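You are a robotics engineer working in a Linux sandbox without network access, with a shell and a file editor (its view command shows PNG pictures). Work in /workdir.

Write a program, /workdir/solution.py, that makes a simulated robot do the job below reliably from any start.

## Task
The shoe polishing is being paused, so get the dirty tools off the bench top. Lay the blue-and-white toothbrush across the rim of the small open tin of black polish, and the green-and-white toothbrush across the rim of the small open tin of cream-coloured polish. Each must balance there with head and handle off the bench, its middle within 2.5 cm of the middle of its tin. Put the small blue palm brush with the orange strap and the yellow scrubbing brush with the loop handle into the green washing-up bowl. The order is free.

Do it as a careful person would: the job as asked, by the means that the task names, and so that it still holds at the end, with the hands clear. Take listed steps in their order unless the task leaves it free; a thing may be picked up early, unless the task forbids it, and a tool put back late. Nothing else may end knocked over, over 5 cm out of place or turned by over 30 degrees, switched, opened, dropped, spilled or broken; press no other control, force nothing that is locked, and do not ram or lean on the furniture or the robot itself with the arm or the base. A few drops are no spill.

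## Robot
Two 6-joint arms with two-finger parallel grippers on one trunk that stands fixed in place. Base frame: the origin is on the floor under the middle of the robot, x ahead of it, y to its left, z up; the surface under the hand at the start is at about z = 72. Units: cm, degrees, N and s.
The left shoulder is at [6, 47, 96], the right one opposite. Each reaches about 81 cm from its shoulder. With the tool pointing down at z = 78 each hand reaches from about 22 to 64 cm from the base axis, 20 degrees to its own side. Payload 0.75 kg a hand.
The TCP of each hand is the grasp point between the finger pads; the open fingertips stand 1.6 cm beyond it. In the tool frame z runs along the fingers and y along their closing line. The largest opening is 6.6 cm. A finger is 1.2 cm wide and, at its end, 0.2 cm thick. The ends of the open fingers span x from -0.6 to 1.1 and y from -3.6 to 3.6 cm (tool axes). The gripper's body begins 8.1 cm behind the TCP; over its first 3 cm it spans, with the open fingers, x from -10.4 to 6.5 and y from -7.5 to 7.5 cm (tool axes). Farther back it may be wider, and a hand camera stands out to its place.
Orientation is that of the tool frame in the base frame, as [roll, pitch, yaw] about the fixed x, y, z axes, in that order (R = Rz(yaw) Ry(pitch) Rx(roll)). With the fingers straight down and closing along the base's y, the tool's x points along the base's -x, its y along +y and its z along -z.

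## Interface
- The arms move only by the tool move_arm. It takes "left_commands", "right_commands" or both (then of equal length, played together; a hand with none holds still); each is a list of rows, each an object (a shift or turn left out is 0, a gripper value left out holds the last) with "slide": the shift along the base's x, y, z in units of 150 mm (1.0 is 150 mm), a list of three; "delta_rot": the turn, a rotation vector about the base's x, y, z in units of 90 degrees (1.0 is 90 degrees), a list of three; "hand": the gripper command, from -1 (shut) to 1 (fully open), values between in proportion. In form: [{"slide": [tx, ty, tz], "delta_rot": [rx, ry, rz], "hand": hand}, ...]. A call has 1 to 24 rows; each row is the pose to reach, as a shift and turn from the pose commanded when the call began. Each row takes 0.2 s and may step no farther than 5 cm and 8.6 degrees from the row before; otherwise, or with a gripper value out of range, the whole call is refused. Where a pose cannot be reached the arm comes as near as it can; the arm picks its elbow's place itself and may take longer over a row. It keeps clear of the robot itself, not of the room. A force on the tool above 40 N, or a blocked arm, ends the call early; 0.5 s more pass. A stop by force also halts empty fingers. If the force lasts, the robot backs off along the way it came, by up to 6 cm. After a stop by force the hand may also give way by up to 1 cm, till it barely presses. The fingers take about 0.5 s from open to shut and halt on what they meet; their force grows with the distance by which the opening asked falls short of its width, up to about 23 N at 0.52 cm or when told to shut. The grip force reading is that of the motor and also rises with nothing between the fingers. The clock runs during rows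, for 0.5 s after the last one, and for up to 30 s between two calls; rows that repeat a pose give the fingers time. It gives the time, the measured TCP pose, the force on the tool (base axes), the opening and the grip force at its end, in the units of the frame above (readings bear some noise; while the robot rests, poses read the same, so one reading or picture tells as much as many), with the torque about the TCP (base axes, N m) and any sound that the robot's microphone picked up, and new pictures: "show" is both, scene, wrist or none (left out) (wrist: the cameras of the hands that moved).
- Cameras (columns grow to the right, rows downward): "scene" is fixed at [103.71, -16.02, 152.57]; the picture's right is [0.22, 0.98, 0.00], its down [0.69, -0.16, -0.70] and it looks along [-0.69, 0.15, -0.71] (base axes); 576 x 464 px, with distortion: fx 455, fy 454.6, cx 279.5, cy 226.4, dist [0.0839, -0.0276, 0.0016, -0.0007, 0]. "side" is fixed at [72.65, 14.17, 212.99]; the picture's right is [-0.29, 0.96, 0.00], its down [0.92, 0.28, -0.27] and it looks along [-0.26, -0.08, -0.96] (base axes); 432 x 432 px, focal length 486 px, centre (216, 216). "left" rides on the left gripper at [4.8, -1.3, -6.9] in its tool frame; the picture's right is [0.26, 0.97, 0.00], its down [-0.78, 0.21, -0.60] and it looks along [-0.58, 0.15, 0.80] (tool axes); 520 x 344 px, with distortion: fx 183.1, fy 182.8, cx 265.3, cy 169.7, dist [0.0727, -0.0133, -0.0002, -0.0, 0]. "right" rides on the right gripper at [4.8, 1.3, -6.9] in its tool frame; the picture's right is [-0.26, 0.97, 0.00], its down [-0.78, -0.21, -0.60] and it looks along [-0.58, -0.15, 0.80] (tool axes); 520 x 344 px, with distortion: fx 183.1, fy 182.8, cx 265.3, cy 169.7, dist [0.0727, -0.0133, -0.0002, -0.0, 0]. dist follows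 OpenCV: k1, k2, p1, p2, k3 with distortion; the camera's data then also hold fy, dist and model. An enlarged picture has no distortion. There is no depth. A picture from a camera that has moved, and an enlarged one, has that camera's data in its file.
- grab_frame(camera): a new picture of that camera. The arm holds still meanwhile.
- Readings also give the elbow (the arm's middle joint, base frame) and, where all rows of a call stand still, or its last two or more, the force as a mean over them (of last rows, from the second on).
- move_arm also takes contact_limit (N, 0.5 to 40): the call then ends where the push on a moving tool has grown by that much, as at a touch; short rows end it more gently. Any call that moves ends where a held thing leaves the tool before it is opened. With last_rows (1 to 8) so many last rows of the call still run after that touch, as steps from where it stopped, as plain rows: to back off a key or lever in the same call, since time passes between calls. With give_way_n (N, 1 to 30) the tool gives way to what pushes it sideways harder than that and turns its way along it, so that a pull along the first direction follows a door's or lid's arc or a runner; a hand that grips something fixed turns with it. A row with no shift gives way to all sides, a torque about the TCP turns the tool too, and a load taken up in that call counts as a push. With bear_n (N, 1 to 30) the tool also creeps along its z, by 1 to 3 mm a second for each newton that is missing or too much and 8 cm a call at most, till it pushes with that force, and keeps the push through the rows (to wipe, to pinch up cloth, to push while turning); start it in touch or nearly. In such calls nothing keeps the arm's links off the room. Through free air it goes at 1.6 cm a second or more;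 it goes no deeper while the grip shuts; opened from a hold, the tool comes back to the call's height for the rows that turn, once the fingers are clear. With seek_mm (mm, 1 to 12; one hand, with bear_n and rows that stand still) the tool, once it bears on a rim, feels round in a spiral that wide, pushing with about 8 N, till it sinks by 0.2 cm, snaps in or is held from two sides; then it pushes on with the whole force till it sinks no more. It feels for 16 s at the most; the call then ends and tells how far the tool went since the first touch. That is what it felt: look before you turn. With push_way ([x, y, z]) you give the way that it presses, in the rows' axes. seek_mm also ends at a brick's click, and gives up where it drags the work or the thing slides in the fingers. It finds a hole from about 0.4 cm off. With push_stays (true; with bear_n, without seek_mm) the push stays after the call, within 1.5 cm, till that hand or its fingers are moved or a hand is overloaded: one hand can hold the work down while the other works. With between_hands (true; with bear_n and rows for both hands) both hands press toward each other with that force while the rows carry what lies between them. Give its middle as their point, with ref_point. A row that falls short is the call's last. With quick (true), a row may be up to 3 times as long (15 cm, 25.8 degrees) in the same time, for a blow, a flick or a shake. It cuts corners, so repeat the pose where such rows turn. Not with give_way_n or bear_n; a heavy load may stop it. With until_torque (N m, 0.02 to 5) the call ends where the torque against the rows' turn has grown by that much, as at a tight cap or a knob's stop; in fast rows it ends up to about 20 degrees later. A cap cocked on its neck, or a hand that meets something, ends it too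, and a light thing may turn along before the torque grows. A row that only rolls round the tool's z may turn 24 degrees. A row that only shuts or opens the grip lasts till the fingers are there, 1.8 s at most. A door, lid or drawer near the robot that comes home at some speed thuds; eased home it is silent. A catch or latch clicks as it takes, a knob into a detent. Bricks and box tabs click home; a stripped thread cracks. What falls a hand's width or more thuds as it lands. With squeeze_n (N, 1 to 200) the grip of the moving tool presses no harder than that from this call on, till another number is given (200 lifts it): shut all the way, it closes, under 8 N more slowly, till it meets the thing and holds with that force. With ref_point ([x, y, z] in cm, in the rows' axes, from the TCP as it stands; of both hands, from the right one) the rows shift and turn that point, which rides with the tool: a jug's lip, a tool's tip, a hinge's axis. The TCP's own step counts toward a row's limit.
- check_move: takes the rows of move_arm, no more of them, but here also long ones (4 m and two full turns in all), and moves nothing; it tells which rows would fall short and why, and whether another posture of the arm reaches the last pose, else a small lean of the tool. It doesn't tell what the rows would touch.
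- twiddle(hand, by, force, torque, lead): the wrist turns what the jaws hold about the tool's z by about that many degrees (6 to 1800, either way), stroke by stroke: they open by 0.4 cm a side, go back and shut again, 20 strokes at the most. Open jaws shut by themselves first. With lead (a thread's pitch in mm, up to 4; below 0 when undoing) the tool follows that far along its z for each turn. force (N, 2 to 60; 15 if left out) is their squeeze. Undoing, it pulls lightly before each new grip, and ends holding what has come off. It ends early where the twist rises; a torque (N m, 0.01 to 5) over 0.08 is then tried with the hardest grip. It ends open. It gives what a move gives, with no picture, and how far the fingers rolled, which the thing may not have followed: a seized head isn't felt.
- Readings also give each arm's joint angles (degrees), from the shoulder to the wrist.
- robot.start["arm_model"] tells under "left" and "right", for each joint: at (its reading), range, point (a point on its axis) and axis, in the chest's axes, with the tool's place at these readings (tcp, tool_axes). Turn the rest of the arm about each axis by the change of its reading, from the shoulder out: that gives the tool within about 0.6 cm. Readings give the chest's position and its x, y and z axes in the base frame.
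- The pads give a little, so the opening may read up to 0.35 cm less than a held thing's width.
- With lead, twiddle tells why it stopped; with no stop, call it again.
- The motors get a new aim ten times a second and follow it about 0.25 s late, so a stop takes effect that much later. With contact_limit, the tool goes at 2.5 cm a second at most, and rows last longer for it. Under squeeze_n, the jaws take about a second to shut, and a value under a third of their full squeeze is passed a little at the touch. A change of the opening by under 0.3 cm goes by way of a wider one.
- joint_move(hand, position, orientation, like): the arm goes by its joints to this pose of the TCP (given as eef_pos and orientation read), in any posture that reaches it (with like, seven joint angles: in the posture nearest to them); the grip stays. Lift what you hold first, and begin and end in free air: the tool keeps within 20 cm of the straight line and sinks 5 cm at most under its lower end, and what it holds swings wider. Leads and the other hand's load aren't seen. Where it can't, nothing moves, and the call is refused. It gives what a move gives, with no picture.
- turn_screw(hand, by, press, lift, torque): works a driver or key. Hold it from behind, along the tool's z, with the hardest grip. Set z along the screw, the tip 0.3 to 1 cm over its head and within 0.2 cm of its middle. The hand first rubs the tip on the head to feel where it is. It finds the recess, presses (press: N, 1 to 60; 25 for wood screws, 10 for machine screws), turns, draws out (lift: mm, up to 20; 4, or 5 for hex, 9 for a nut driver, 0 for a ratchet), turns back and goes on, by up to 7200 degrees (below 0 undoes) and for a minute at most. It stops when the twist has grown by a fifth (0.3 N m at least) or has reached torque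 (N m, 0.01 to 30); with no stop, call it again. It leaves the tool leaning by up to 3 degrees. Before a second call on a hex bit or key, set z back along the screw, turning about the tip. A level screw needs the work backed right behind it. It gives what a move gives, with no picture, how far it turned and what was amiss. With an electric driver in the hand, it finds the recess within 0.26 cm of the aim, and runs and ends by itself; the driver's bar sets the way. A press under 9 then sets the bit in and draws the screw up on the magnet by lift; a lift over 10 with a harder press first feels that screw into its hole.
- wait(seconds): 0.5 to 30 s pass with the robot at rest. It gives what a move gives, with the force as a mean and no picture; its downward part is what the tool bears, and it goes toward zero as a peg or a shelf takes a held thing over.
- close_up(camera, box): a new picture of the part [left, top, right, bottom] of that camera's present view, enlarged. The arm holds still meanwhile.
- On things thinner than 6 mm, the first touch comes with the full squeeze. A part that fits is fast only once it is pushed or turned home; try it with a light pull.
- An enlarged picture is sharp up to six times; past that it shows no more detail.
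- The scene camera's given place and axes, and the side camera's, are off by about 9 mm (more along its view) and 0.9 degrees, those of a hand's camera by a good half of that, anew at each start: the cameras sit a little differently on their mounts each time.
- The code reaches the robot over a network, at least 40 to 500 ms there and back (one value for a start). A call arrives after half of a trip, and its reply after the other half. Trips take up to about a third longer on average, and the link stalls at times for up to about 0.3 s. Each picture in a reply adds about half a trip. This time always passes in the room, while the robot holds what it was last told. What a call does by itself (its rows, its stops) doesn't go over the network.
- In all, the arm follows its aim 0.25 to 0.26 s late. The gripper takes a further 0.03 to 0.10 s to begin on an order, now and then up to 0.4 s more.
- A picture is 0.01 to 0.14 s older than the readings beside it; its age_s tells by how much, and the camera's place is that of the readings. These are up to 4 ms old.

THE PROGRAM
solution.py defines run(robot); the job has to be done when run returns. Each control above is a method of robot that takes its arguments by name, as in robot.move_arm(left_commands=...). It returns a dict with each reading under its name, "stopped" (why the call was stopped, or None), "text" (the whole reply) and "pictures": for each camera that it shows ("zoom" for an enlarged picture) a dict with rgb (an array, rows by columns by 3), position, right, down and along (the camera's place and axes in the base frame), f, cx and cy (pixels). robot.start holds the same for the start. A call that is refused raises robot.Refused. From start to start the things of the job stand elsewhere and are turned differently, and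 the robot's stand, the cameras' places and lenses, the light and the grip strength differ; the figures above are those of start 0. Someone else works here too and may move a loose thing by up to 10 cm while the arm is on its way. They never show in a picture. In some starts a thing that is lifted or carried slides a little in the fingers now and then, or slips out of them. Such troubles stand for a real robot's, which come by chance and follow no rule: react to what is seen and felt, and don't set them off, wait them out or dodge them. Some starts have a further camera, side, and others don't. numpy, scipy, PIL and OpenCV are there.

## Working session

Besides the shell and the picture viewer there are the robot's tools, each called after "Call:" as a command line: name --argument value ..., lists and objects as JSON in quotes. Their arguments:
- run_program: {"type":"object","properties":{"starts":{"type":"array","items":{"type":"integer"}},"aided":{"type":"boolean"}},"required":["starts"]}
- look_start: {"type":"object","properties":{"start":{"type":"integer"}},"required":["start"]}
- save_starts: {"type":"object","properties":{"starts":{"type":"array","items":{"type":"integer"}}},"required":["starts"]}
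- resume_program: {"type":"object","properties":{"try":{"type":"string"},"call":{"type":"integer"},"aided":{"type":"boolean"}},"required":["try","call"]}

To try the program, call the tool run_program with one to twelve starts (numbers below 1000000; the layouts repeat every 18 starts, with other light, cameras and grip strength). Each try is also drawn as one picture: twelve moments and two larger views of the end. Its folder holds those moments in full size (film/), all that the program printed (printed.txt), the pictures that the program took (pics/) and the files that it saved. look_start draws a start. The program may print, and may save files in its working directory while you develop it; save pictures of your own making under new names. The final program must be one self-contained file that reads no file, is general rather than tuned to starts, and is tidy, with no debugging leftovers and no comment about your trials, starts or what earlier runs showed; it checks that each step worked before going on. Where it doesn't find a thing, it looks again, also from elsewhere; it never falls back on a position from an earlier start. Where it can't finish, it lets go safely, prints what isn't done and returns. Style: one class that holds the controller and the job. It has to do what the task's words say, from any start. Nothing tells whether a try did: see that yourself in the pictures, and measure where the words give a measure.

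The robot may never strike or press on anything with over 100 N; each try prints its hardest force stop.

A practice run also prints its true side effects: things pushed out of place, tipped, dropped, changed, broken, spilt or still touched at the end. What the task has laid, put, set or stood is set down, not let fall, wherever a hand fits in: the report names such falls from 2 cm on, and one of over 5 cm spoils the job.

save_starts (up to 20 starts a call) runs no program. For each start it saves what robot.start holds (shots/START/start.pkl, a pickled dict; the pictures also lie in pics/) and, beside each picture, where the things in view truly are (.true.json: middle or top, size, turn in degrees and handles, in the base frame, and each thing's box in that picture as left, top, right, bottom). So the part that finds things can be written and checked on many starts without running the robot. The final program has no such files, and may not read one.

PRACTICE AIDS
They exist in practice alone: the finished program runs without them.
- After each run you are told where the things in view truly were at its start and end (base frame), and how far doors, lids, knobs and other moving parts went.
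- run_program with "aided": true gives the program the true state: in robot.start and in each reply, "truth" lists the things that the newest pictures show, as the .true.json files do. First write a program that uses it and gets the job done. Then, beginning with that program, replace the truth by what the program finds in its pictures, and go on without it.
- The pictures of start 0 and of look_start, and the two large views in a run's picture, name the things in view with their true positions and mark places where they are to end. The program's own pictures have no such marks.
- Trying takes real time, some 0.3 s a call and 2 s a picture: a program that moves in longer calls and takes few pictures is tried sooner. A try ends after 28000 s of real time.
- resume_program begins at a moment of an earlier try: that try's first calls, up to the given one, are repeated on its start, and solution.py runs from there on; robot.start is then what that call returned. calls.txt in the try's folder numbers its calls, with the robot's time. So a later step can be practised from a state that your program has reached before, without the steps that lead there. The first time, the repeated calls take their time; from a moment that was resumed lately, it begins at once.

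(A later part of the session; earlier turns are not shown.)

Call:
run_program --starts '[0,8,10,14,16]' --aided true

```text
start 0: the program ran to its end; ended at 274 s after 162 calls; force stops 0; side effects: none; picture: runs/012_start0/film.png
truly, at the start (base frame, cm): toothbrush middle [41.6, 25.9, 72.8], turned -90.0 degrees; tin of black polish middle [48.0, 38.3, 73.0], turned 102.0 degrees; toothbrush middle [42.9, -40.1, 72.8], turned -90.0 degrees; tin of clear polish middle [54.3, -29.2, 73.0], turned -44.0 degrees; blue palm brush middle [34.0, 40.1, 73.4], turned -28.0 degrees; washing up bowl middle [38.8, -3.0, 79.5], turned 175.0 degrees; scrubbing brush middle [32.7, -33.6, 76.2], turned -47.0 degrees
truly, at the end (base frame, cm): toothbrush middle [48.0, 38.3, 74.8], turned -71.0 degrees; tin of black polish middle [48.0, 38.3, 73.0], turned 102.0 degrees; toothbrush middle [53.7, -29.6, 74.8], turned -130.0 degrees; tin of clear polish middle [54.3, -29.2, 73.0], turned -43.0 degrees; blue palm brush middle [34.7, -0.1, 73.8], turned -123.0 degrees; washing up bowl middle [38.8, -3.0, 79.5], turned 175.0 degrees; scrubbing brush middle [43.8, -4.0, 75.0], turned -94.0 degrees; shoe cleaner spray trigger middle [56.0, -48.1, 90.0], turned to -0.0 degrees (shut 0.0, open 20.0); shoe cleaner spray middle [57.0, -51.0, 83.2], turned -70.0 degrees; sponge middle [60.0, -40.0, 73.6]
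truly, parts that move: shoe cleaner spray trigger turns from 0 (shut) to 20 (open) degrees: -0 at the start, -0 to -0 on the way, -0 at the end
!! #40 pick  the scrubbing brush has moved
!! DROP scrubbing brush #56
!! #56 send slipped scrubbing brush
REVIEW []

start 8: the program ran to its end; ended at 721 s after 375 calls; force stops 0; side effects: scrubber on the floor; picture: runs/012_start8/film.png
truly, at the start (base frame, cm): toothbrush middle [36.9, 43.8, 72.8], turned -90.0 degrees; tin of black polish middle [52.6, 36.2, 73.0], turned -59.0 degrees; toothbrush middle [40.7, -37.1, 72.8], turned -90.0 degrees; tin of clear polish middle [49.0, -20.8, 73.0], turned -65.0 degrees; blue palm brush middle [27.9, 35.2, 73.4], turned 151.0 degrees; washing up bowl middle [36.8, 5.5, 79.5], turned -179.0 degrees; scrubbing brush middle [31.6, -36.4, 76.2], turned -91.0 degrees
truly, at the end (base frame, cm): toothbrush middle [51.6, 35.8, 74.8], turned -100.0 degrees; tin of black polish middle [52.6, 36.2, 73.0], turned -59.0 degrees; toothbrush middle [49.1, -21.1, 74.8], turned -80.0 degrees; tin of clear polish middle [49.0, -20.8, 73.0], turned -65.0 degrees; blue palm brush middle [44.8, 5.6, 73.8], turned -1.0 degrees; washing up bowl middle [36.8, 5.5, 79.5], turned -179.0 degrees; shoe cleaner spray trigger middle [55.9, -43.1, 90.0], turned to -0.0 degrees (shut 0.0, open 20.0); shoe cleaner spray middle [57.0, -46.0, 83.2], turned -70.0 degrees
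truly, parts that move: shoe cleaner spray trigger turns from 0 (shut) to 20 (open) degrees: -0 at the start, -0 to -0 on the way, -0 at the end
!! #43 pick lost scrubbing brush
!! DROP scrubbing brush #61
!! #61 send slipped scrubbing brush
!! #80 pick  the scrubbing brush has moved
!! no plan scrubbing brush
!! #98 pick lost scrubbing brush
!! #109 pick  the scrubbing brush has moved
!! no plan scrubbing brush
REVIEW ['scrubbing brush']
REVIEW ['scrubbing brush']
REVIEW ['scrubbing brush']
Not done: the scrubbing brush isn't at the bowl (the scrubbing brush isn't where it was).

start 10: the program ran to its end; ended at 315 s after 178 calls; force stops 0; side effects: none; picture: runs/012_start10/film.png
truly, at the start (base frame, cm): toothbrush middle [38.8, 35.0, 72.8], turned -90.0 degrees; tin of black polish middle [52.1, 21.1, 73.0], turned -49.0 degrees; toothbrush middle [50.7, -40.7, 72.8], turned -90.0 degrees; tin of clear polish middle [61.6, -22.5, 73.0], turned 26.0 degrees; blue palm brush middle [29.0, 31.4, 73.4], turned 171.0 degrees; washing up bowl middle [38.4, -0.1, 79.5], turned 178.0 degrees; scrubbing brush middle [44.0, -34.7, 76.2], turned -99.0 degrees
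truly, at the end (base frame, cm): toothbrush middle [51.0, 20.4, 74.8], turned -99.0 degrees; tin of black polish middle [51.8, 21.3, 73.0], turned -49.0 degrees; toothbrush middle [61.8, -23.2, 74.8], turned -18.0 degrees; tin of clear polish middle [61.3, -22.6, 73.0], turned 27.0 degrees; blue palm brush middle [30.2, -0.7, 73.8], turned -153.0 degrees; washing up bowl middle [38.3, -0.1, 79.5], turned 178.0 degrees; scrubbing brush middle [35.6, -0.4, 75.9], turned -151.0 degrees; shoe cleaner spray trigger middle [55.9, -53.1, 90.0], turned to -0.0 degrees (shut 0.0, open 20.0); shoe cleaner spray middle [57.0, -56.0, 83.2], turned -70.0 degrees; sponge middle [60.0, -45.0, 73.6]
truly, parts that move: shoe cleaner spray trigger turns from 0 (shut) to 20 (open) degrees: -0 at the start, -0 to -0 on the way, -0 at the end
!! DROP scrubbing brush #54
!! #54 send slipped scrubbing brush
!! #61 pick  the scrubbing brush has moved
REVIEW []

start 14: the program ran to its end; ended at 279 s after 186 calls; force stops 0; side effects: none; picture: runs/012_start14/film.png
truly, at the start (base frame, cm): toothbrush middle [46.7, 35.2, 72.8], turned -90.0 degrees; tin of black polish middle [54.5, 40.7, 73.0], turned 146.0 degrees; toothbrush middle [51.3, -30.9, 72.8], turned -90.0 degrees; tin of clear polish middle [65.8, -20.4, 73.0], turned -128.0 degrees; blue palm brush middle [34.4, 24.4, 73.4], turned 102.0 degrees; washing up bowl middle [39.7, -1.0, 79.5], turned -178.0 degrees; scrubbing brush middle [38.8, -31.9, 76.2], turned -50.0 degrees
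truly, at the end (base frame, cm): toothbrush middle [53.9, 40.2, 74.8], turned -89.0 degrees; tin of black polish middle [54.5, 40.7, 73.0], turned 146.0 degrees; toothbrush middle [65.5, -21.4, 74.8], turned -151.0 degrees; tin of clear polish middle [66.1, -20.4, 73.0], turned -128.0 degrees; blue palm brush middle [32.8, -3.8, 73.8], turned 63.0 degrees; washing up bowl middle [39.3, -1.9, 79.5], turned -177.0 degrees; scrubbing brush middle [31.8, -3.3, 77.5], turned 85.0 degrees; shoe cleaner spray trigger middle [61.0, -48.1, 90.0], turned to -0.0 degrees (shut 0.0, open 20.0); shoe cleaner spray middle [62.0, -51.0, 83.2], turned -70.0 degrees
truly, parts that move: shoe cleaner spray trigger turns from 0 (shut) to 20 (open) degrees: -0 at the start, -0 to -0 on the way, -0 at the end
!! #46 pick  the scrubbing brush has moved
!! DROP scrubbing brush #63
!! #63 send slipped scrubbing brush
!! #142 pick  the green toothbrush has moved
REVIEW []

start 16: the program ran to its end; ended at 247 s after 167 calls; force stops 0; side effects: none; picture: runs/012_start16/film.png
truly, at the start (base frame, cm): toothbrush middle [38.2, 37.9, 72.8], turned -90.0 degrees; tin of black polish middle [52.3, 29.6, 73.0], turned 1.0 degrees; toothbrush middle [41.8, -44.4, 72.8], turned -90.0 degrees; tin of clear polish middle [52.8, -29.5, 73.0], turned 128.0 degrees; blue palm brush middle [27.5, 24.6, 73.4], turned 10.0 degrees; washing up bowl middle [35.0, 0.8, 79.5], turned -94.0 degrees; scrubbing brush middle [32.2, -24.0, 76.2], turned -161.0 degrees
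truly, at the end (base frame, cm): toothbrush middle [51.4, 28.9, 74.8], turned -100.0 degrees; tin of black polish middle [52.3, 29.6, 73.0], turned 2.0 degrees; toothbrush middle [52.2, -30.1, 74.8], turned -130.0 degrees; tin of clear polish middle [52.6, -29.6, 73.0], turned 129.0 degrees; blue palm brush middle [31.5, 9.0, 73.8], turned -61.0 degrees; washing up bowl middle [35.2, 2.9, 79.5], turned -93.0 degrees; scrubbing brush middle [32.5, 2.1, 75.9], turned -86.0 degrees; shoe cleaner spray trigger middle [55.9, -48.1, 90.0], turned to -0.0 degrees (shut 0.0, open 20.0); shoe cleaner spray middle [57.0, -51.0, 83.2], turned -70.0 degrees; sponge middle [60.0, -40.0, 73.6]
truly, parts that move: shoe cleaner spray trigger turns from 0 (shut) to 20 (open) degrees: -0 at the start, -0 to -0 on the way, -0 at the end
!! DROP scrubbing brush #52
!! #52 send slipped scrubbing brush
!! #88 place lost scrubbing brush
REVIEW []
```

```bash
cd /workdir; ls; wc -l src/*; ls runs | tail -20
```

```text
dev
pics
runs
shots
solution.py
src
start0
   17 src/a_head.py
   65 src/b_geom.py
  103 src/c_models.py
  260 src/d_vision.py
  111 src/e_plan.py
  791 src/f_job.py
 1347 total
009_start30
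009_start31
009_start32
010_start0
010_start1
010_start2
010_start3
010_start4
010_start5
011_start10
011_start11
011_start6
011_start7
011_start8
011_start9
012_start0
012_start10
012_start14
012_start16
012_start8
```

```bash
cd /workdir; cat src/a_head* src/b_geom* src/c_models*
```

```text
"""Clears a shoe-polishing bench: two brushes into the bowl, two toothbrushes onto their tins.

Things are found by matching the outlines of simple 3D shapes to colour contrast. A Kalman
filter keeps their places together with the errors of the cameras and of the arms' readings.
Grasp and set-down poses are chosen together, for reach and for clearance. Units: cm, degrees.
"""
from types import SimpleNamespace

import cv2
import numpy as np
from scipy.spatial.transform import Rotation

BENCH = 72.0            # height of the bench top
EDGE = 21.0             # its near edge
UP = np.array([0.0, 0.0, 1.0])
SIDE = {"left": 1, "right": -1}


# ------------------------------------------------------------------ geometry

def unit(v):
    return v / np.maximum(np.linalg.norm(v, axis=-1, keepdims=True), 1e-9)


def wrap(angle, period=360.0):
    return (angle + period / 2) % period - period / 2


def rotation(vector):
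    """Matrix (or matrices) of a rotation vector in degrees."""
    return Rotation.from_rotvec(vector, degrees=True).as_matrix()


def rotvec(matrix):
    return Rotation.from_matrix(matrix).as_rotvec(degrees=True)


def about(axis, angle):
    """Rotation about the x (0), y (1) or z (2) axis by an angle or by each of several."""
    return rotation(np.multiply.outer(angle, np.eye(3)[axis]))


def heading(vector):
    return np.degrees(np.arctan2(vector[..., 1], vector[..., 0]))


def apply(axes, points):
    """Each of several rotations applied to one point or to each of several."""
    return axes @ points if points.ndim == 1 else points @ np.swapaxes(axes, -1, -2)


def grid(*axes):
    return np.stack(np.meshgrid(*axes, indexing="ij"), -1).reshape(-1, len(axes))


def span(half, step):
    n = int(half / step + 1e-6)
    return np.arange(-n, n + 1) * step


def ramp(x, low, high):
    return np.clip((x - low) / (high - low), 0, 1)


def rounded_box(half_x, half_y, radius, z):
    """Outline of a level rectangle with round corners."""
    a = np.radians(np.arange(7.5, 360, 15))
    c, s = np.cos(a), np.sin(a)
    return np.c_[np.sign(c) * (half_x - radius) + radius * c,
                 np.sign(s) * (half_y - radius) + radius * s, np.full(len(a), z)]


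def rod(*sections):
    """Convex body along x from its elliptic sections (x, half width, z, half height)."""
    a = np.radians(np.arange(0, 360, 30))
    return np.vstack([np.c_[np.full(len(a), x), w * np.cos(a), z + h * np.sin(a)]
                      for x, w, z, h in sections])


def mirrored(*points):
    return np.array([(x, s * y, z) for x, y, z in points for s in (1, -1)], float)


# ------------------------------------------------------------------ the things
# A shape's origin is the middle of its foot, and x runs along it.
#   parts   convex bodies, each with the colour features in which it stands out
#   spot    a point that is sure to have its main colour
#   level   the height at which its outline mostly runs
#   period  the turn after which it looks the same (0: it is round)
#   step    the step of the search
#   depth   how far from the outline colours are compared
#   slabs   its bulk, as upright prisms (half length, half width, corner radius, height)
#   grip    where the pads meet it, how far the fingertips go past that, the opening and its width
#   marks   points, with the colour that a true match has there
#   rim     points on a bright line
#   least   the lowest quality of a match that is believed in a new place
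#   doubt   how far off a good match may be

def shape(parts, spot, colour, level, period, step, depth, slabs, grip=None, marks=None, rim=None,
          least=.67, doubt=.12):
    if marks is None:
        marks = [(core(parts[0][0]), colour)] if colour else []
    return SimpleNamespace(parts=parts, spot=np.array(spot, float), colour=colour, level=level, period=period,
                           step=step, depth=depth, slabs=slabs, grip=grip, marks=marks, rim=rim, least=least,
                           doubt=doubt, top=max(slab[3] for slab in slabs))


def core(body):
    return np.vstack([body.mean(0) + k * (body - body.mean(0)) for k in (.3, .55, .8)])


def grip(point, past, opening, width):
    return SimpleNamespace(point=np.array(point, float), past=past, opening=opening, width=width)


def toothbrush(colour):
    handle = rod((-6.9, .66, .45, .45), (-4.5, .73, .45, .45), (-2, .65, .45, .42), (0, .5, .42, .35))
    butt = rod((-9.5, .2, .45, .15), (-9, .58, .45, .4), (-6.9, .66, .45, .45))
    neck = rod((0, .5, .42, .35), (5.8, .35, .35, .25))
    head = rod((5.4, .35, .35, .25), (6.3, .62, .6, .55), (9.4, .55, .6, .55))
    parts = [(handle, (colour,))] + [(part, ("light",)) for part in (butt, neck, head)]
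    return shape(parts, spot=(-3.5, 0, .5), colour=colour, level=.5, period=360, step=.4, depth=.55,
                 slabs=[(9.5, .7, .6, 1.3)], grip=grip((-1.6, 0, .45), .45, 3.8, 1.25))


def tin(colour, kinds, levels, rim=None):
    body = np.vstack([rounded_box(3.65, 3.65, 3.65, z) for z in levels])
    return shape([(body, kinds)], spot=(0, 0, 1.9), colour=colour, level=np.mean(levels), period=0, step=.5, depth=.9,
                 slabs=[(3.7, 3.7, 3.7, 2)], rim=rim)


def palm_brush():
    back = np.vstack([rounded_box(3.8, 2.2, 1.5, 1.15), rounded_box(4.1, 2.45, 1.7, 1.8),
                      rounded_box(3.7, 2.1, 1.5, 2.45), rounded_box(2.6, 1.3, 1.2, 2.8)])
    ends = grid([-3, -2, 2, 3], span(1.4, .7), [2.4])
    strap = np.array([(0, y, 2.85 - .12 * y * y) for y in span(1.6, .53)])
    return shape([(back, ("very blue", "orange"))], spot=(2, 0, 2), colour="blue", level=2, period=180, step=.6,
                 depth=.9, slabs=[(4.1, 2.5, 1.5, 2.9)], grip=grip((0, 0, 1.8), 1.35, 6.6, 4.85),
                 marks=[(ends, "blue"), (strap, "warm")])


def scrubbing_brush(upright=True):
    plate = mirrored(*[(x, y, z) for z in (2.6, 3.5) for x, y in
                       ((-8.1, 1.9), (-7.5, 2.5), (4.3, 3.15), (5.7, 2.7), (8.1, .4))])
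    loop = np.vstack([rod((-7.6, .6, 5, 1.5), (-6.8, 1.3, 5.5, 2), (5.2, 1.3, 5.4, 2), (6.4, .6, 4.6, 1.1)),
                      rod((-5.4, 1.35, 7.5, .9), (3.6, 1.35, 7.5, .9))])
    if upright:
        return shape([(plate, ("yellow",)), (loop, ("yellow",))], spot=(-1, 0, 7.5), colour="yellow", level=5,
                     period=360, step=.8, depth=.9, slabs=[(8.15, 3.15, 2.2, 3.6), (7.2, 1.35, 1.2, 8.4)],
                     grip=grip((-.5, 0, 7.5), 2.0, 6.6, 2.6), doubt=.2)
    block = np.vstack([rounded_box(7.8, 2.9, 2.4, 3.5), rounded_box(7.3, 2.7, 2.4, .2)])
    block, loop, bar = ((points - 4.2 * UP) @ about(0, 106).T + 2.6 * UP
                        for points in (block, loop + [.6, 0, 0], grid(span(4.5, 1), [0], [7.4])))
    return shape([(block, ("yellow", "light")), (loop, ("yellow", "light"))], spot=bar.mean(0), colour="yellow",
                 level=3, period=360, step=.8, depth=.9, slabs=[(8.15, 4.4, 2, 6.2)],
                 grip=grip((0, 1.85, 5), 1.4, 6.6, 3.4), marks=[(bar, "yellow")], doubt=.3)


def spray_bottle():
    body = np.vstack([rounded_box(4.2, 2.5, 2.3, .5), rounded_box(4.5, 2.6, 2.4, 8.5), rounded_box(1.4, 1.4, 1.4, 14.5)])
    cap = np.vstack([rounded_box(1.6, 1.6, 1.6, z) for z in (15, 16.6)])
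    return shape([(body, ("green",)), (cap, ("orange",))], spot=(0, 0, 11), colour="bottle", level=8, period=180,
                 step=.8, depth=1.0, slabs=[(6.5, 6.5, 6.5, 22.5)],
                 marks=[(core(body), "bottle"), (grid([0], [0], [15.4, 16.2]), "orange")], least=.55, doubt=1.2)


BOWL_RIM = np.vstack([rounded_box(16.9, 12.9, 8, 14), rounded_box(16.5, 12.5, 7.6, 14.7)])
BOWL_FOOT = rounded_box(13, 9, 6, 0)
BOWL_MOUTH = rounded_box(15.2, 11.15, 6.2, 14.7)
BOWL_FLOOR = .5

SHAPES = {
    "bowl": shape([(BOWL_RIM, ("very green",))], spot=(0, 0, 14.5), colour=None, level=14.5, period=180, step=1.2,
                  depth=1.5, slabs=[(17, 13, 8, 15)], least=.55, doubt=.35),
    "spray bottle": spray_bottle(),
    "scrubbing brush": scrubbing_brush(),
    "palm brush": palm_brush(),
    "blue toothbrush": toothbrush("blue"),
    "green toothbrush": toothbrush("green"),
    "black tin": tin("black", ("neutral", "dark"), (.1, 1.95), rim=about(2, np.arange(0, 360, 6)) @ [3.6, 0, 2]),
    "cream tin": tin("cream", ("cream",), (1.95,)),
}
TOPPLED = {"scrubbing brush": [scrubbing_brush(upright=False)]}
GOALS = {"palm brush": "bowl", "scrubbing brush": "bowl",
         "blue toothbrush": "black tin", "green toothbrush": "cream tin"}
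```

```bash
cd /workdir; cat src/d_vision* src/e_plan*
```

```text
# ------------------------------------------------------------------ pictures

def make_view(picture):
    """A picture freed of lens distortion, with its camera as given."""
    rgb = np.ascontiguousarray(picture["rgb"], np.uint8)
    lens = np.array([[picture["f"], 0, picture["cx"]],
                     [0, picture.get("fy", picture["f"]), picture["cy"]], [0, 0, 1]], float)
    known = np.ones(rgb.shape[:2], np.uint8)
    if picture.get("dist") is not None:
        dist = np.array(picture["dist"], float)
        rgb = cv2.undistort(rgb, lens, dist)
        known = (cv2.undistort(known * 255, lens, dist) > 250).astype(np.uint8)
    u, _, v = np.linalg.svd(np.array([picture[k] for k in ("right", "down", "along")], float))
    return SimpleNamespace(rgb=rgb, lens=lens, known=known, axes=u @ v,
                           eye=np.array(picture["position"], float))


def project(view, points):
    """Pixels of points; those behind the camera land far outside the picture."""
    m = (view.lens @ view.axes).astype(np.float32)
    c = (np.asarray(points, np.float32) - view.eye.astype(np.float32)) @ m.T
    return np.where(c[..., 2:] > .05, c[..., :2] / np.maximum(c[..., 2:], .05), np.float32(-1e4))


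def sample(image, pixels):
    """Image values at pixels of any array shape, zero outside the picture."""
    flat = pixels.reshape(-1, 2).astype(np.float32)
    padded = np.pad(flat, ((0, -len(flat) % 1024), (0, 0))).reshape(-1, 1024, 2)
    values = cv2.remap(image, padded, None, cv2.INTER_LINEAR)
    return values.reshape((-1,) + image.shape[2:])[:len(flat)].reshape(pixels.shape[:-1] + image.shape[2:])


def paint(mask, view, points, value, grow=0):
    """Fills the picture of a convex body into a mask."""
    depth = (points - view.eye) @ view.axes[2]
    points = points + np.maximum(.3 - depth, 0)[:, None] * view.axes[2]
    if depth.max() > .3:
        hull = cv2.convexHull(np.clip(project(view, points), -2e4, 2e4).round().astype(np.int32))
        cv2.fillConvexPoly(mask, hull, value)
        if grow:
            cv2.polylines(mask, [hull], True, value, 2 * grow + 1)


def bench_colour(view):
    """Mean RGB of the bare, lit bench top: the reference for this camera's colour cast."""
    points = grid(np.arange(24, 62, .7), np.arange(-55, 55, .7), [BENCH])
    rgb = sample(view.rgb, project(view, points)).astype(float)
    tint = np.log((rgb[:, ::2] + 6) / (rgb[:, 1:2] + 6))
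    plain = (rgb.min(1) > 45) & (rgb.max(1) < 220) & (np.abs(tint).max(1) < .3)
    near = plain
    for radius in (.15, .08, .05):
        near = plain & (np.linalg.norm(tint - np.median(tint[near], 0), axis=1) < radius)
    return np.median(rgb[near], 0)


def features(view, blur):
    """Colour features, scaled so that a step of 1 is a clear edge, and colour classes (0 to 1)."""
    rgb = cv2.GaussianBlur(view.rgb.astype(np.float32), (0, 0), blur) * (100 / view.white).astype(np.float32)
    r, g, b = np.moveaxis(np.log(rgb + 6), -1, 0)
    excess = 1.5 * (rgb - rgb.mean(-1, keepdims=True))
    light = (r + g + b) / 3 - np.float32(np.log(106))
    green, blue, yellow = np.minimum(g - r, g - b + .05), b - (r + g) / 2, np.minimum(r, g + .1) - b
    edges = {"light": light / .25,
             "dark": -light / .3,
             "neutral": (r - g) / .06,
             "green": green / .12,
             "very green": excess[..., 1] / 15,
             "blue": blue / .2,
             "very blue": excess[..., 2] / 16,
             "orange": (r - g) / .3,
             "yellow": 1.2 * np.sqrt(rgb[..., :2].min(-1)) - .7 * np.sqrt(rgb[..., 2]),
             "cream": (light + 2 * np.clip(r - b, 0, .35)) / .35}
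    lit_cream = ramp(light + 2 * np.clip(r - b, 0, .3), .1, .4) * ramp(r - g, -.02, .04)
    shaded_cream = ramp(r - b, .22, .32) * ramp(r - g, .04, .08) * ramp(r - g, .26, .2) * ramp(light, -1.3, -1)
    classes = {"green": ramp(green, .04, .16),
               "bottle": ramp(g - b, .2, .45) * ramp(g - r, .05, .25),
               "blue": ramp(blue, .1, .3),
               "orange": ramp(r - g, .15, .35),
               "warm": ramp(r - b, .15, .4),
               "yellow": ramp(yellow, .15, .35) * ramp(r - g - .3 * (g - b), .17, .11),
               "cream": np.maximum(lit_cream, shaded_cream) * ramp(r - b, .65, .55),
               "black": (ramp(r - g, .02, .045) * ramp(r - g, .25, .18) * ramp(np.abs(b - g), .12, .06)
                         * (.72 + .28 * ramp(light, -.1, -.4))),
               "bench": np.maximum(ramp(np.hypot(r - g, b - g), .11, .06) * ramp(light, .55, .4),
                                   ramp(light, -.5, -.8))}
    return edges, classes


def outline(model, origin, axes, eye):
    """Points on the visible outline of a placed shape, with their outward normals, by feature."""
    ahead = unit(origin + model.level * UP - eye)
    across = unit(np.cross(ahead, [.3, 1, .1]))
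    frame = np.array([across, np.cross(ahead, across), ahead])

    def flat(points):
        c = (points - eye) @ frame.T
        return (100 * c[:, :2] / np.maximum(c[:, 2:], .5)).astype(np.float32)

    bodies = [points @ axes.T + origin for points, _ in model.parts]
    rings = [body[cv2.convexHull(flat(body), returnPoints=False)[:, 0]] for body in bodies]
    found = {}
    for ring, (_, kinds) in zip(rings, model.parts):
        closed = np.vstack([ring, ring[:1]])
        sides = np.diff(closed, axis=0)
        normals = np.cross(sides, unit(ring - eye))
        way = np.r_[0, np.cumsum(np.linalg.norm(normals, axis=1) + 1e-6)]
        count = int(way[-1] / model.step) + 1
        at = (np.arange(count) + .5) * way[-1] / count
        i = np.searchsorted(way, at) - 1
        points = closed[i] + sides[i] * ((at - way[i]) / np.diff(way)[i])[:, None]
        keep = np.ones(count, bool)
        for other, (_, other_kinds) in zip(rings, model.parts):
            if other is not ring and other_kinds == kinds:
                polygon = flat(other)
                keep &= [cv2.pointPolygonTest(polygon, (float(u), float(v)), False) < 0 for u, v in flat(points)]
        found.setdefault(kinds, []).append(np.c_[points, unit(normals[i])][keep])
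    return {kinds: np.vstack(rows) for kinds, rows in found.items()}


def match(view, maps, known, model, origin, axes, shifts, depths, thin=1):
    """Merit, edge quality and visible share of a shape's outline at each shift of its place."""
    total, seen, count = 0, 0, 0
    for kinds, rows in outline(model, origin, axes, view.eye).items():
        points, normals = rows[::thin, :3], rows[::thin, 3:]
        for depth in depths:
            inner = project(view, (points - min(depth, .7 * model.depth) * normals) + shifts[:, None])
            outer = project(view, (points + depth * normals) + shifts[:, None])
            visible = (sample(known, inner) > .99) & (sample(known, outer) > .99)
            step = np.max([sample(maps[k], inner) - sample(maps[k], outer) for k in kinds], axis=0)
            total = total + (step / np.sqrt(1 + step * step) * visible).sum(1)
            seen = seen + visible.sum(1)
            count += len(points)
    return (total - .3 * seen) / count, total / np.maximum(seen, 1), seen / count


def locate(view, known, model, middle, radius, z, yaws=None, expected=None):
    """Matches, best first, of a shape that stands at height z within a radius of a place.

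    `expected` is the turn with which it is expected at that very place, if it is."""
    middle, near = np.array([middle[0], middle[1], z]), expected is not None
    pixel = np.linalg.norm(middle + model.level * UP - view.eye) / view.lens[0, 0]
    maps, classes = features(view, max(.7, .1 / pixel))
    known = known.astype(np.float32)
    spots = grid(*[span(radius + np.hypot(*model.spot[:2]), model.step)] * 2, [0]) + middle
    if not near:
        spots = spots[(spots[:, 0] > EDGE) & (np.hypot(spots[:, 0] - 6, np.abs(spots[:, 1]) - 47) < 70)]
    if model.colour:
        at = project(view, spots + model.spot[2] * UP)
        hidden = sample(known, at) < .99 if radius < 5 else False
        spots = spots[(sample(classes[model.colour], at) * sample(known, at) > .5) | hidden]
    rough = []
    for yaw in np.arange(0, model.period or 1, 7.5) if yaws is None else yaws:
        axes = about(2, yaw)
        origins = spots - axes @ model.spot * [1, 1, 0]
        origins = origins[np.linalg.norm(origins - middle, axis=1) <= radius]
        cells = np.floor((origins[:, :2] - middle[:2]) / 30 + .5) @ [1, 100]
        for cell in np.unique(cells):
            group = origins[cells == cell]
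            centre = group.mean(0)
            merit = match(view, maps, known, model, centre, axes, group - centre,
                          [max(model.depth, 2 * pixel)], thin=2)[0]
            rough.append((merit.max(), group[merit.argmax()], yaw))
    starts = [(middle, expected)] if near else []
    for _, origin, yaw in sorted(rough, key=lambda r: -r[0]):
        if len(starts) < 4 and all(np.linalg.norm(origin - o) > 1.2 or abs(wrap(yaw - y, model.period or 360)) > 25
                                   for o, y in starts):
            starts.append((origin, yaw))
    fits = [refine(view, maps, known, model, origin, yaw, pixel) for origin, yaw in starts]
    good = []
    for fit in fits:
        if model.rim is not None and pixel < .12:
            snap_to_rim(view, maps["light"], known, model.rim, fit, pixel)
        fit.shape, fit.view = model, view
        fit.colour = colour_share(view, classes, known, model, fit, unseen=near)
        stayed = near and np.linalg.norm(fit.origin - middle) < 1.5
        fit.score = (fit.quality - .45) * fit.colour * fit.visible ** (.5 if near else 1) + .05 * stayed
        if (fit.score > .09 and fit.quality > (.55 if stayed else model.least) and fit.colour > (.45 if near else .55)
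                and fit.visible > (.15 if near and fit.quality > .9 else .25)):
            good.append(fit)
    return sorted(good, key=lambda fit: -fit.score)


def refine(view, maps, known, model, origin, yaw, pixel):
    """Climbs to the nearest best match. A large shape may also seem a little nearer or farther."""
    depths = [max(.15, 1.2 * pixel), max(.6 * model.depth, 2 * pixel)]
    z, loose = origin[2], model.step > 1
    for scale in (1, 1, .5, .5, .25, .12):
        ray = origin + model.level * UP - view.eye
        shifts = grid(*[span(2, 1) * scale * model.step * .6] * 2, [0])
        if loose:
            shifts = np.vstack([shifts + k * scale * ray for k in (0, -.02, .02)])
        best = None
        for turn in (0, -4 * scale, 4 * scale) if model.period else (0,):
            merit, quality, visible = match(view, maps, known, model, origin, about(2, yaw + turn), shifts, depths)
            i = merit.argmax()
            if best is None or merit[i] > best.merit:
                best = SimpleNamespace(origin=origin + shifts[i], yaw=yaw + turn, merit=merit[i],
                                       quality=quality[i], visible=visible[i])
        origin, yaw = best.origin, best.yaw
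    ray = origin + model.level * UP - view.eye
    best.origin = origin + ray * (z - origin[2]) / ray[2]
    return best


def snap_to_rim(view, light, known, rim, fit, pixel):
    """Moves a match onto the thin bright line of a metal rim, if that shows."""
    size = 2 * int(.35 / pixel) + 1
    lines = cv2.morphologyEx(light, cv2.MORPH_TOPHAT, cv2.getStructuringElement(cv2.MORPH_ELLIPSE, (size, size)))
    lines = cv2.dilate(np.minimum(lines, 1), np.ones((3, 3))) * known
    shifts = grid(span(2, .1), span(2, .1), [0])
    share = sample(lines, project(view, rim + fit.origin + shifts[:, None])).mean(1)
    if share.max() > .6 * max(fit.visible, .3):
        fit.origin = fit.origin + shifts[share.argmax()]


def colour_share(view, classes, known, model, fit, unseen):
    """The least share to which the marked places of a matched shape have their colours."""
    shares = [1.0]
    for points, colour in model.marks:
        at = project(view, points @ about(2, fit.yaw).T + fit.origin)
        visible = sample(known, at) > .99
        shares.append(sample(classes[colour], at)[visible].mean() if visible.any() else unseen)
    return min(shares)


# ------------------------------------------------------------------ the hand

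def finger_edges(width):
    """Points and directions along the finger edges that a hand's camera sees (tool frame)."""
    points, directions = [], []
    for s in (-1, 1):
        corners = np.array([(1.52, 1.07, -1.5), (.85, -.13, 1.6), (.85, 0, 1.6), (-.22, 0, 1.6), (-1.07, 0, -3)])
        corners = (corners + [0, width / 2, 0]) * [1, s, 1]
        for i, at in ((0, np.linspace(0, .93, 20)), (2, np.linspace(.2, .8, 6)), (3, np.linspace(.05, 1, 20))):
            side = corners[i + 1] - corners[i]
            points.append(corners[i] + at[:, None] * side)
            directions.append(np.tile(s * unit(side), (len(at), 1)))
    return np.vstack(points), np.vstack(directions)


def finger_bodies(width):
    """Convex bodies (tool frame) that cover the fingers."""
    tip = [(.85, 0, 1.6), (-.25, 0, 1.6), (.85, .1, 1.6), (-1.9, 0, -7.5), (1.75, 0, -3), (1.85, 1.7, -3), (-1, 1.7, -3)]
    root = [(x, y, z) for x, z in ((1.8, -2.7), (2.8, -4.4), (3, -5.6), (2.6, -7.5), (-1.9, -7.5)) for y in (0, 2.6)]
    return [(np.array(body) + [0, width / 2, 0]) * [1, s, 1] for body in (tip, root) for s in (-1, 1)]


def mount_error(view, tcp, axes, width):
    """Where a hand's camera truly sits, as a shift in the tool frame, from its fingers' edges."""
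    edges, directions = finger_edges(width)
    best = np.zeros(3)
    for half, step, gap in ((1.8, .2, 4), (.3, .05, 2)):
        shifts = grid(*[span(half, step)] * 3) + best
        points = (edges - shifts[:, None]) @ axes.T + tcp
        at = project(view, points)
        normal = gap * unit(project(view, points + .02 * directions @ axes.T) - at)[..., ::-1] * [-1, 1]
        grey = cv2.GaussianBlur(np.log(view.rgb.mean(2, dtype=np.float32) + 12), (0, 0), gap / 2.5)
        best = shifts[np.clip(sample(grey, at + normal) - sample(grey, at - normal), -.5, .8).mean(1).argmax()]
    return best

# ------------------------------------------------------------------ reach and clearance

DOWN = np.diag([-1.0, 1.0, -1.0])
TIP = np.array([.3, 0, 1.6])
BLOCKED = 1000.0
CLUTTER_HEIGHT = 11.0


def hand_spheres(hand, width):
    """The hand's bulk in the tool frame, as spheres of the fingers and of the rest."""
    y, s = width / 2, -SIDE[hand]
    fingers = [((xa, k * (y + ya), za), (xb, k * (y + yb), zb), r) for k in (1, -1) for xa, ya, za, xb, yb, zb, r in
               ((.3, 0, 1.1, .3, .2, 0, .5), (.2, .4, -1.3, .2, .7, -3, 1.1), (.5, 1.1, -5, .5, 1.1, -7, 2))]
    body = [((1.7, -6.2, -9.7), (1.7, 6.2, -9.7), 1.6), ((-1.7, -6.2, -9.7), (-1.7, 6.2, -9.7), 1.6),
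            ((-8.9, -.6, -11.5), (-8.9, .6, -11.5), 2.6), ((-3.5, 0, -12), (-6.5, 0, -12), 1.7),
            ((5.3, 1.4 * s, -7.6), (3.5, 1.4 * s, -8.6), 1.4), ((0, 0, -13), (0, 0, -20), 3.2)]
    return beads(fingers), beads(body)


def beads(capsules):
    """Rows (x, y, z, radius) of spheres that fill capsules (end, end, radius)."""
    return np.array([(*point, r) for a, b, r in capsules for point in
                     np.linspace(a, b, 2 + int(np.linalg.norm(np.subtract(a, b)) / 2.6))])


def hull_points(model):
    """Points on the edges of a shape's bulk, in its own frame."""
    points = []
    for half_x, half_y, radius, height in model.slabs:
        ring = rounded_box(half_x, half_y, radius, 0)[1::3]
        sides = grid(span(half_x - radius, 2.5), [-half_y, half_y], [0])
        points += [np.vstack([ring, sides]) + z * UP for z in ([height] if points else [0, height])]
    return np.vstack(points)


def box_distance(points, half_x, half_y, radius):
    """Signed level distance from a rectangle with round corners."""
    qx, qy = np.abs(points[..., 0]) - (half_x - radius), np.abs(points[..., 1]) - (half_y - radius)
    return np.hypot(np.maximum(qx, 0), np.maximum(qy, 0)) + np.minimum(np.maximum(qx, qy), 0) - radius


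def prism_distance(aside, above):
    return np.hypot(np.maximum(aside, 0), np.maximum(above, 0)) + np.minimum(np.maximum(aside, above), 0)


def distance_to(thing, points):
    """Distance of points from a thing; the bowl is hollow."""
    local = (points - thing.origin.astype(np.float32)) @ about(2, thing.yaw).astype(np.float32)
    z = local[..., 2]
    if thing.name == "bowl":
        out = box_distance(local, 15.2, 11.15, 6.2)
        wall = prism_distance(np.abs(out + 2.2 - .155 * np.minimum(z, 15)) - .25, z - 15)
        lip = prism_distance(np.abs(out - .9) - .95, np.abs(z - 14.4) - .6)
        return np.minimum(wall, lip)
    return np.min([prism_distance(box_distance(local, *slab[:3]), z - slab[3]) for slab in thing.shape.slabs], axis=0)


def posture(arm, tcp, axes):
    """For tool poses: the wrist, the elbow, the last joint's angle and the margin to the arm's limits."""
    tool = axes[..., 2]
    wrist = tcp - arm.tool * tool
    span_ = wrist - arm.shoulder
    out = unit(span_ * [1, 1, 0])
    radius, length = np.hypot(span_[..., 0], span_[..., 1]), np.linalg.norm(span_, axis=-1)
    opening = np.arccos(np.clip((arm.upper ** 2 + length ** 2 - arm.fore ** 2) / (2 * arm.upper * length), -1, 1))
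    rise = np.arctan2(span_[..., 2], radius) + opening
    elbow = arm.shoulder + arm.upper * (np.cos(rise)[..., None] * out + np.sin(rise)[..., None] * UP)
    fore = unit(wrist - elbow)
    hinge = unit(np.cross(fore, tool))
    bend = np.degrees(np.arccos(np.clip((fore * tool).sum(-1), -1, 1)))
    twist = np.degrees(np.arccos(np.clip((hinge * np.cross(UP, out)).sum(-1), -1, 1)))
    roll = np.degrees(np.arctan2(-(np.cross(hinge, axes[..., 1]) * tool).sum(-1), (hinge * axes[..., 1]).sum(-1)))
    margin = np.min([arm.upper + arm.fore - .7 - length, (np.degrees(rise) - 10) / 3, radius - 14, (bend - 10) / 3,
                     (120 - bend) / 3, (100 - twist) / 6, (168 - np.abs(roll)) / 5], axis=0)
    return SimpleNamespace(wrist=wrist, elbow=elbow, roll=roll, margin=margin)


def crowding(gap, wanted):
    """Cost of a gap that is smaller than wanted."""
    return np.maximum(wanted - gap, 0) ** 2 * (1 + 2 / (np.maximum(gap, 0) + .3)) + BLOCKED * (gap < .1)


def grasps(model):
    """Ways to hold a shape: the tool's place and axes in its frame, with a cost for leaning."""
    flip, lean, roll = grid([0, 180], span(48, 8), [0, -10, 10]).T
    axes = about(2, flip) @ about(0, roll) @ about(1, lean) @ DOWN
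    tcp = model.grip.point + apply(axes, np.array([0, 0, model.grip.past]) - TIP)
    corners = TIP + grid([-.55, .55], [-model.grip.opening / 2, model.grip.opening / 2], [0])
    lowest = (tcp[:, None] + apply(axes, corners))[..., 2].min(1)
    tcp[:, 2] += np.maximum(min(model.grip.point[2] - model.grip.past, .2) - lowest, 0)
    cost = (lean / 24) ** 2 + (roll / 7) ** 2
    return [SimpleNamespace(tcp=p, axes=r, cost=c) for p, r, c in zip(tcp, axes, cost)]


def tool_pose(origin, yaw, grasp):
    """The tool's pose (or poses) when it holds a thing that stands at a place."""
    turn = about(2, yaw)
    return origin + turn @ grasp.tcp, turn @ grasp.axes


def placed(thing, points):
    return points @ (about(2, thing.yaw) @ thing.lie).T + thing.origin


def arm_of(start, hand):
    """The shoulder's place and the lengths of an arm's links."""
    model = start["arm_model"][hand]
    shoulder, elbow, wrist = np.array(model["point"], float)[1::2]
    upper, fore, tool = np.linalg.norm([elbow - shoulder, wrist - elbow, model["tcp"] - wrist], axis=1)
    return SimpleNamespace(shoulder=shoulder + start["chest position"], upper=upper, fore=fore, tool=tool)
```

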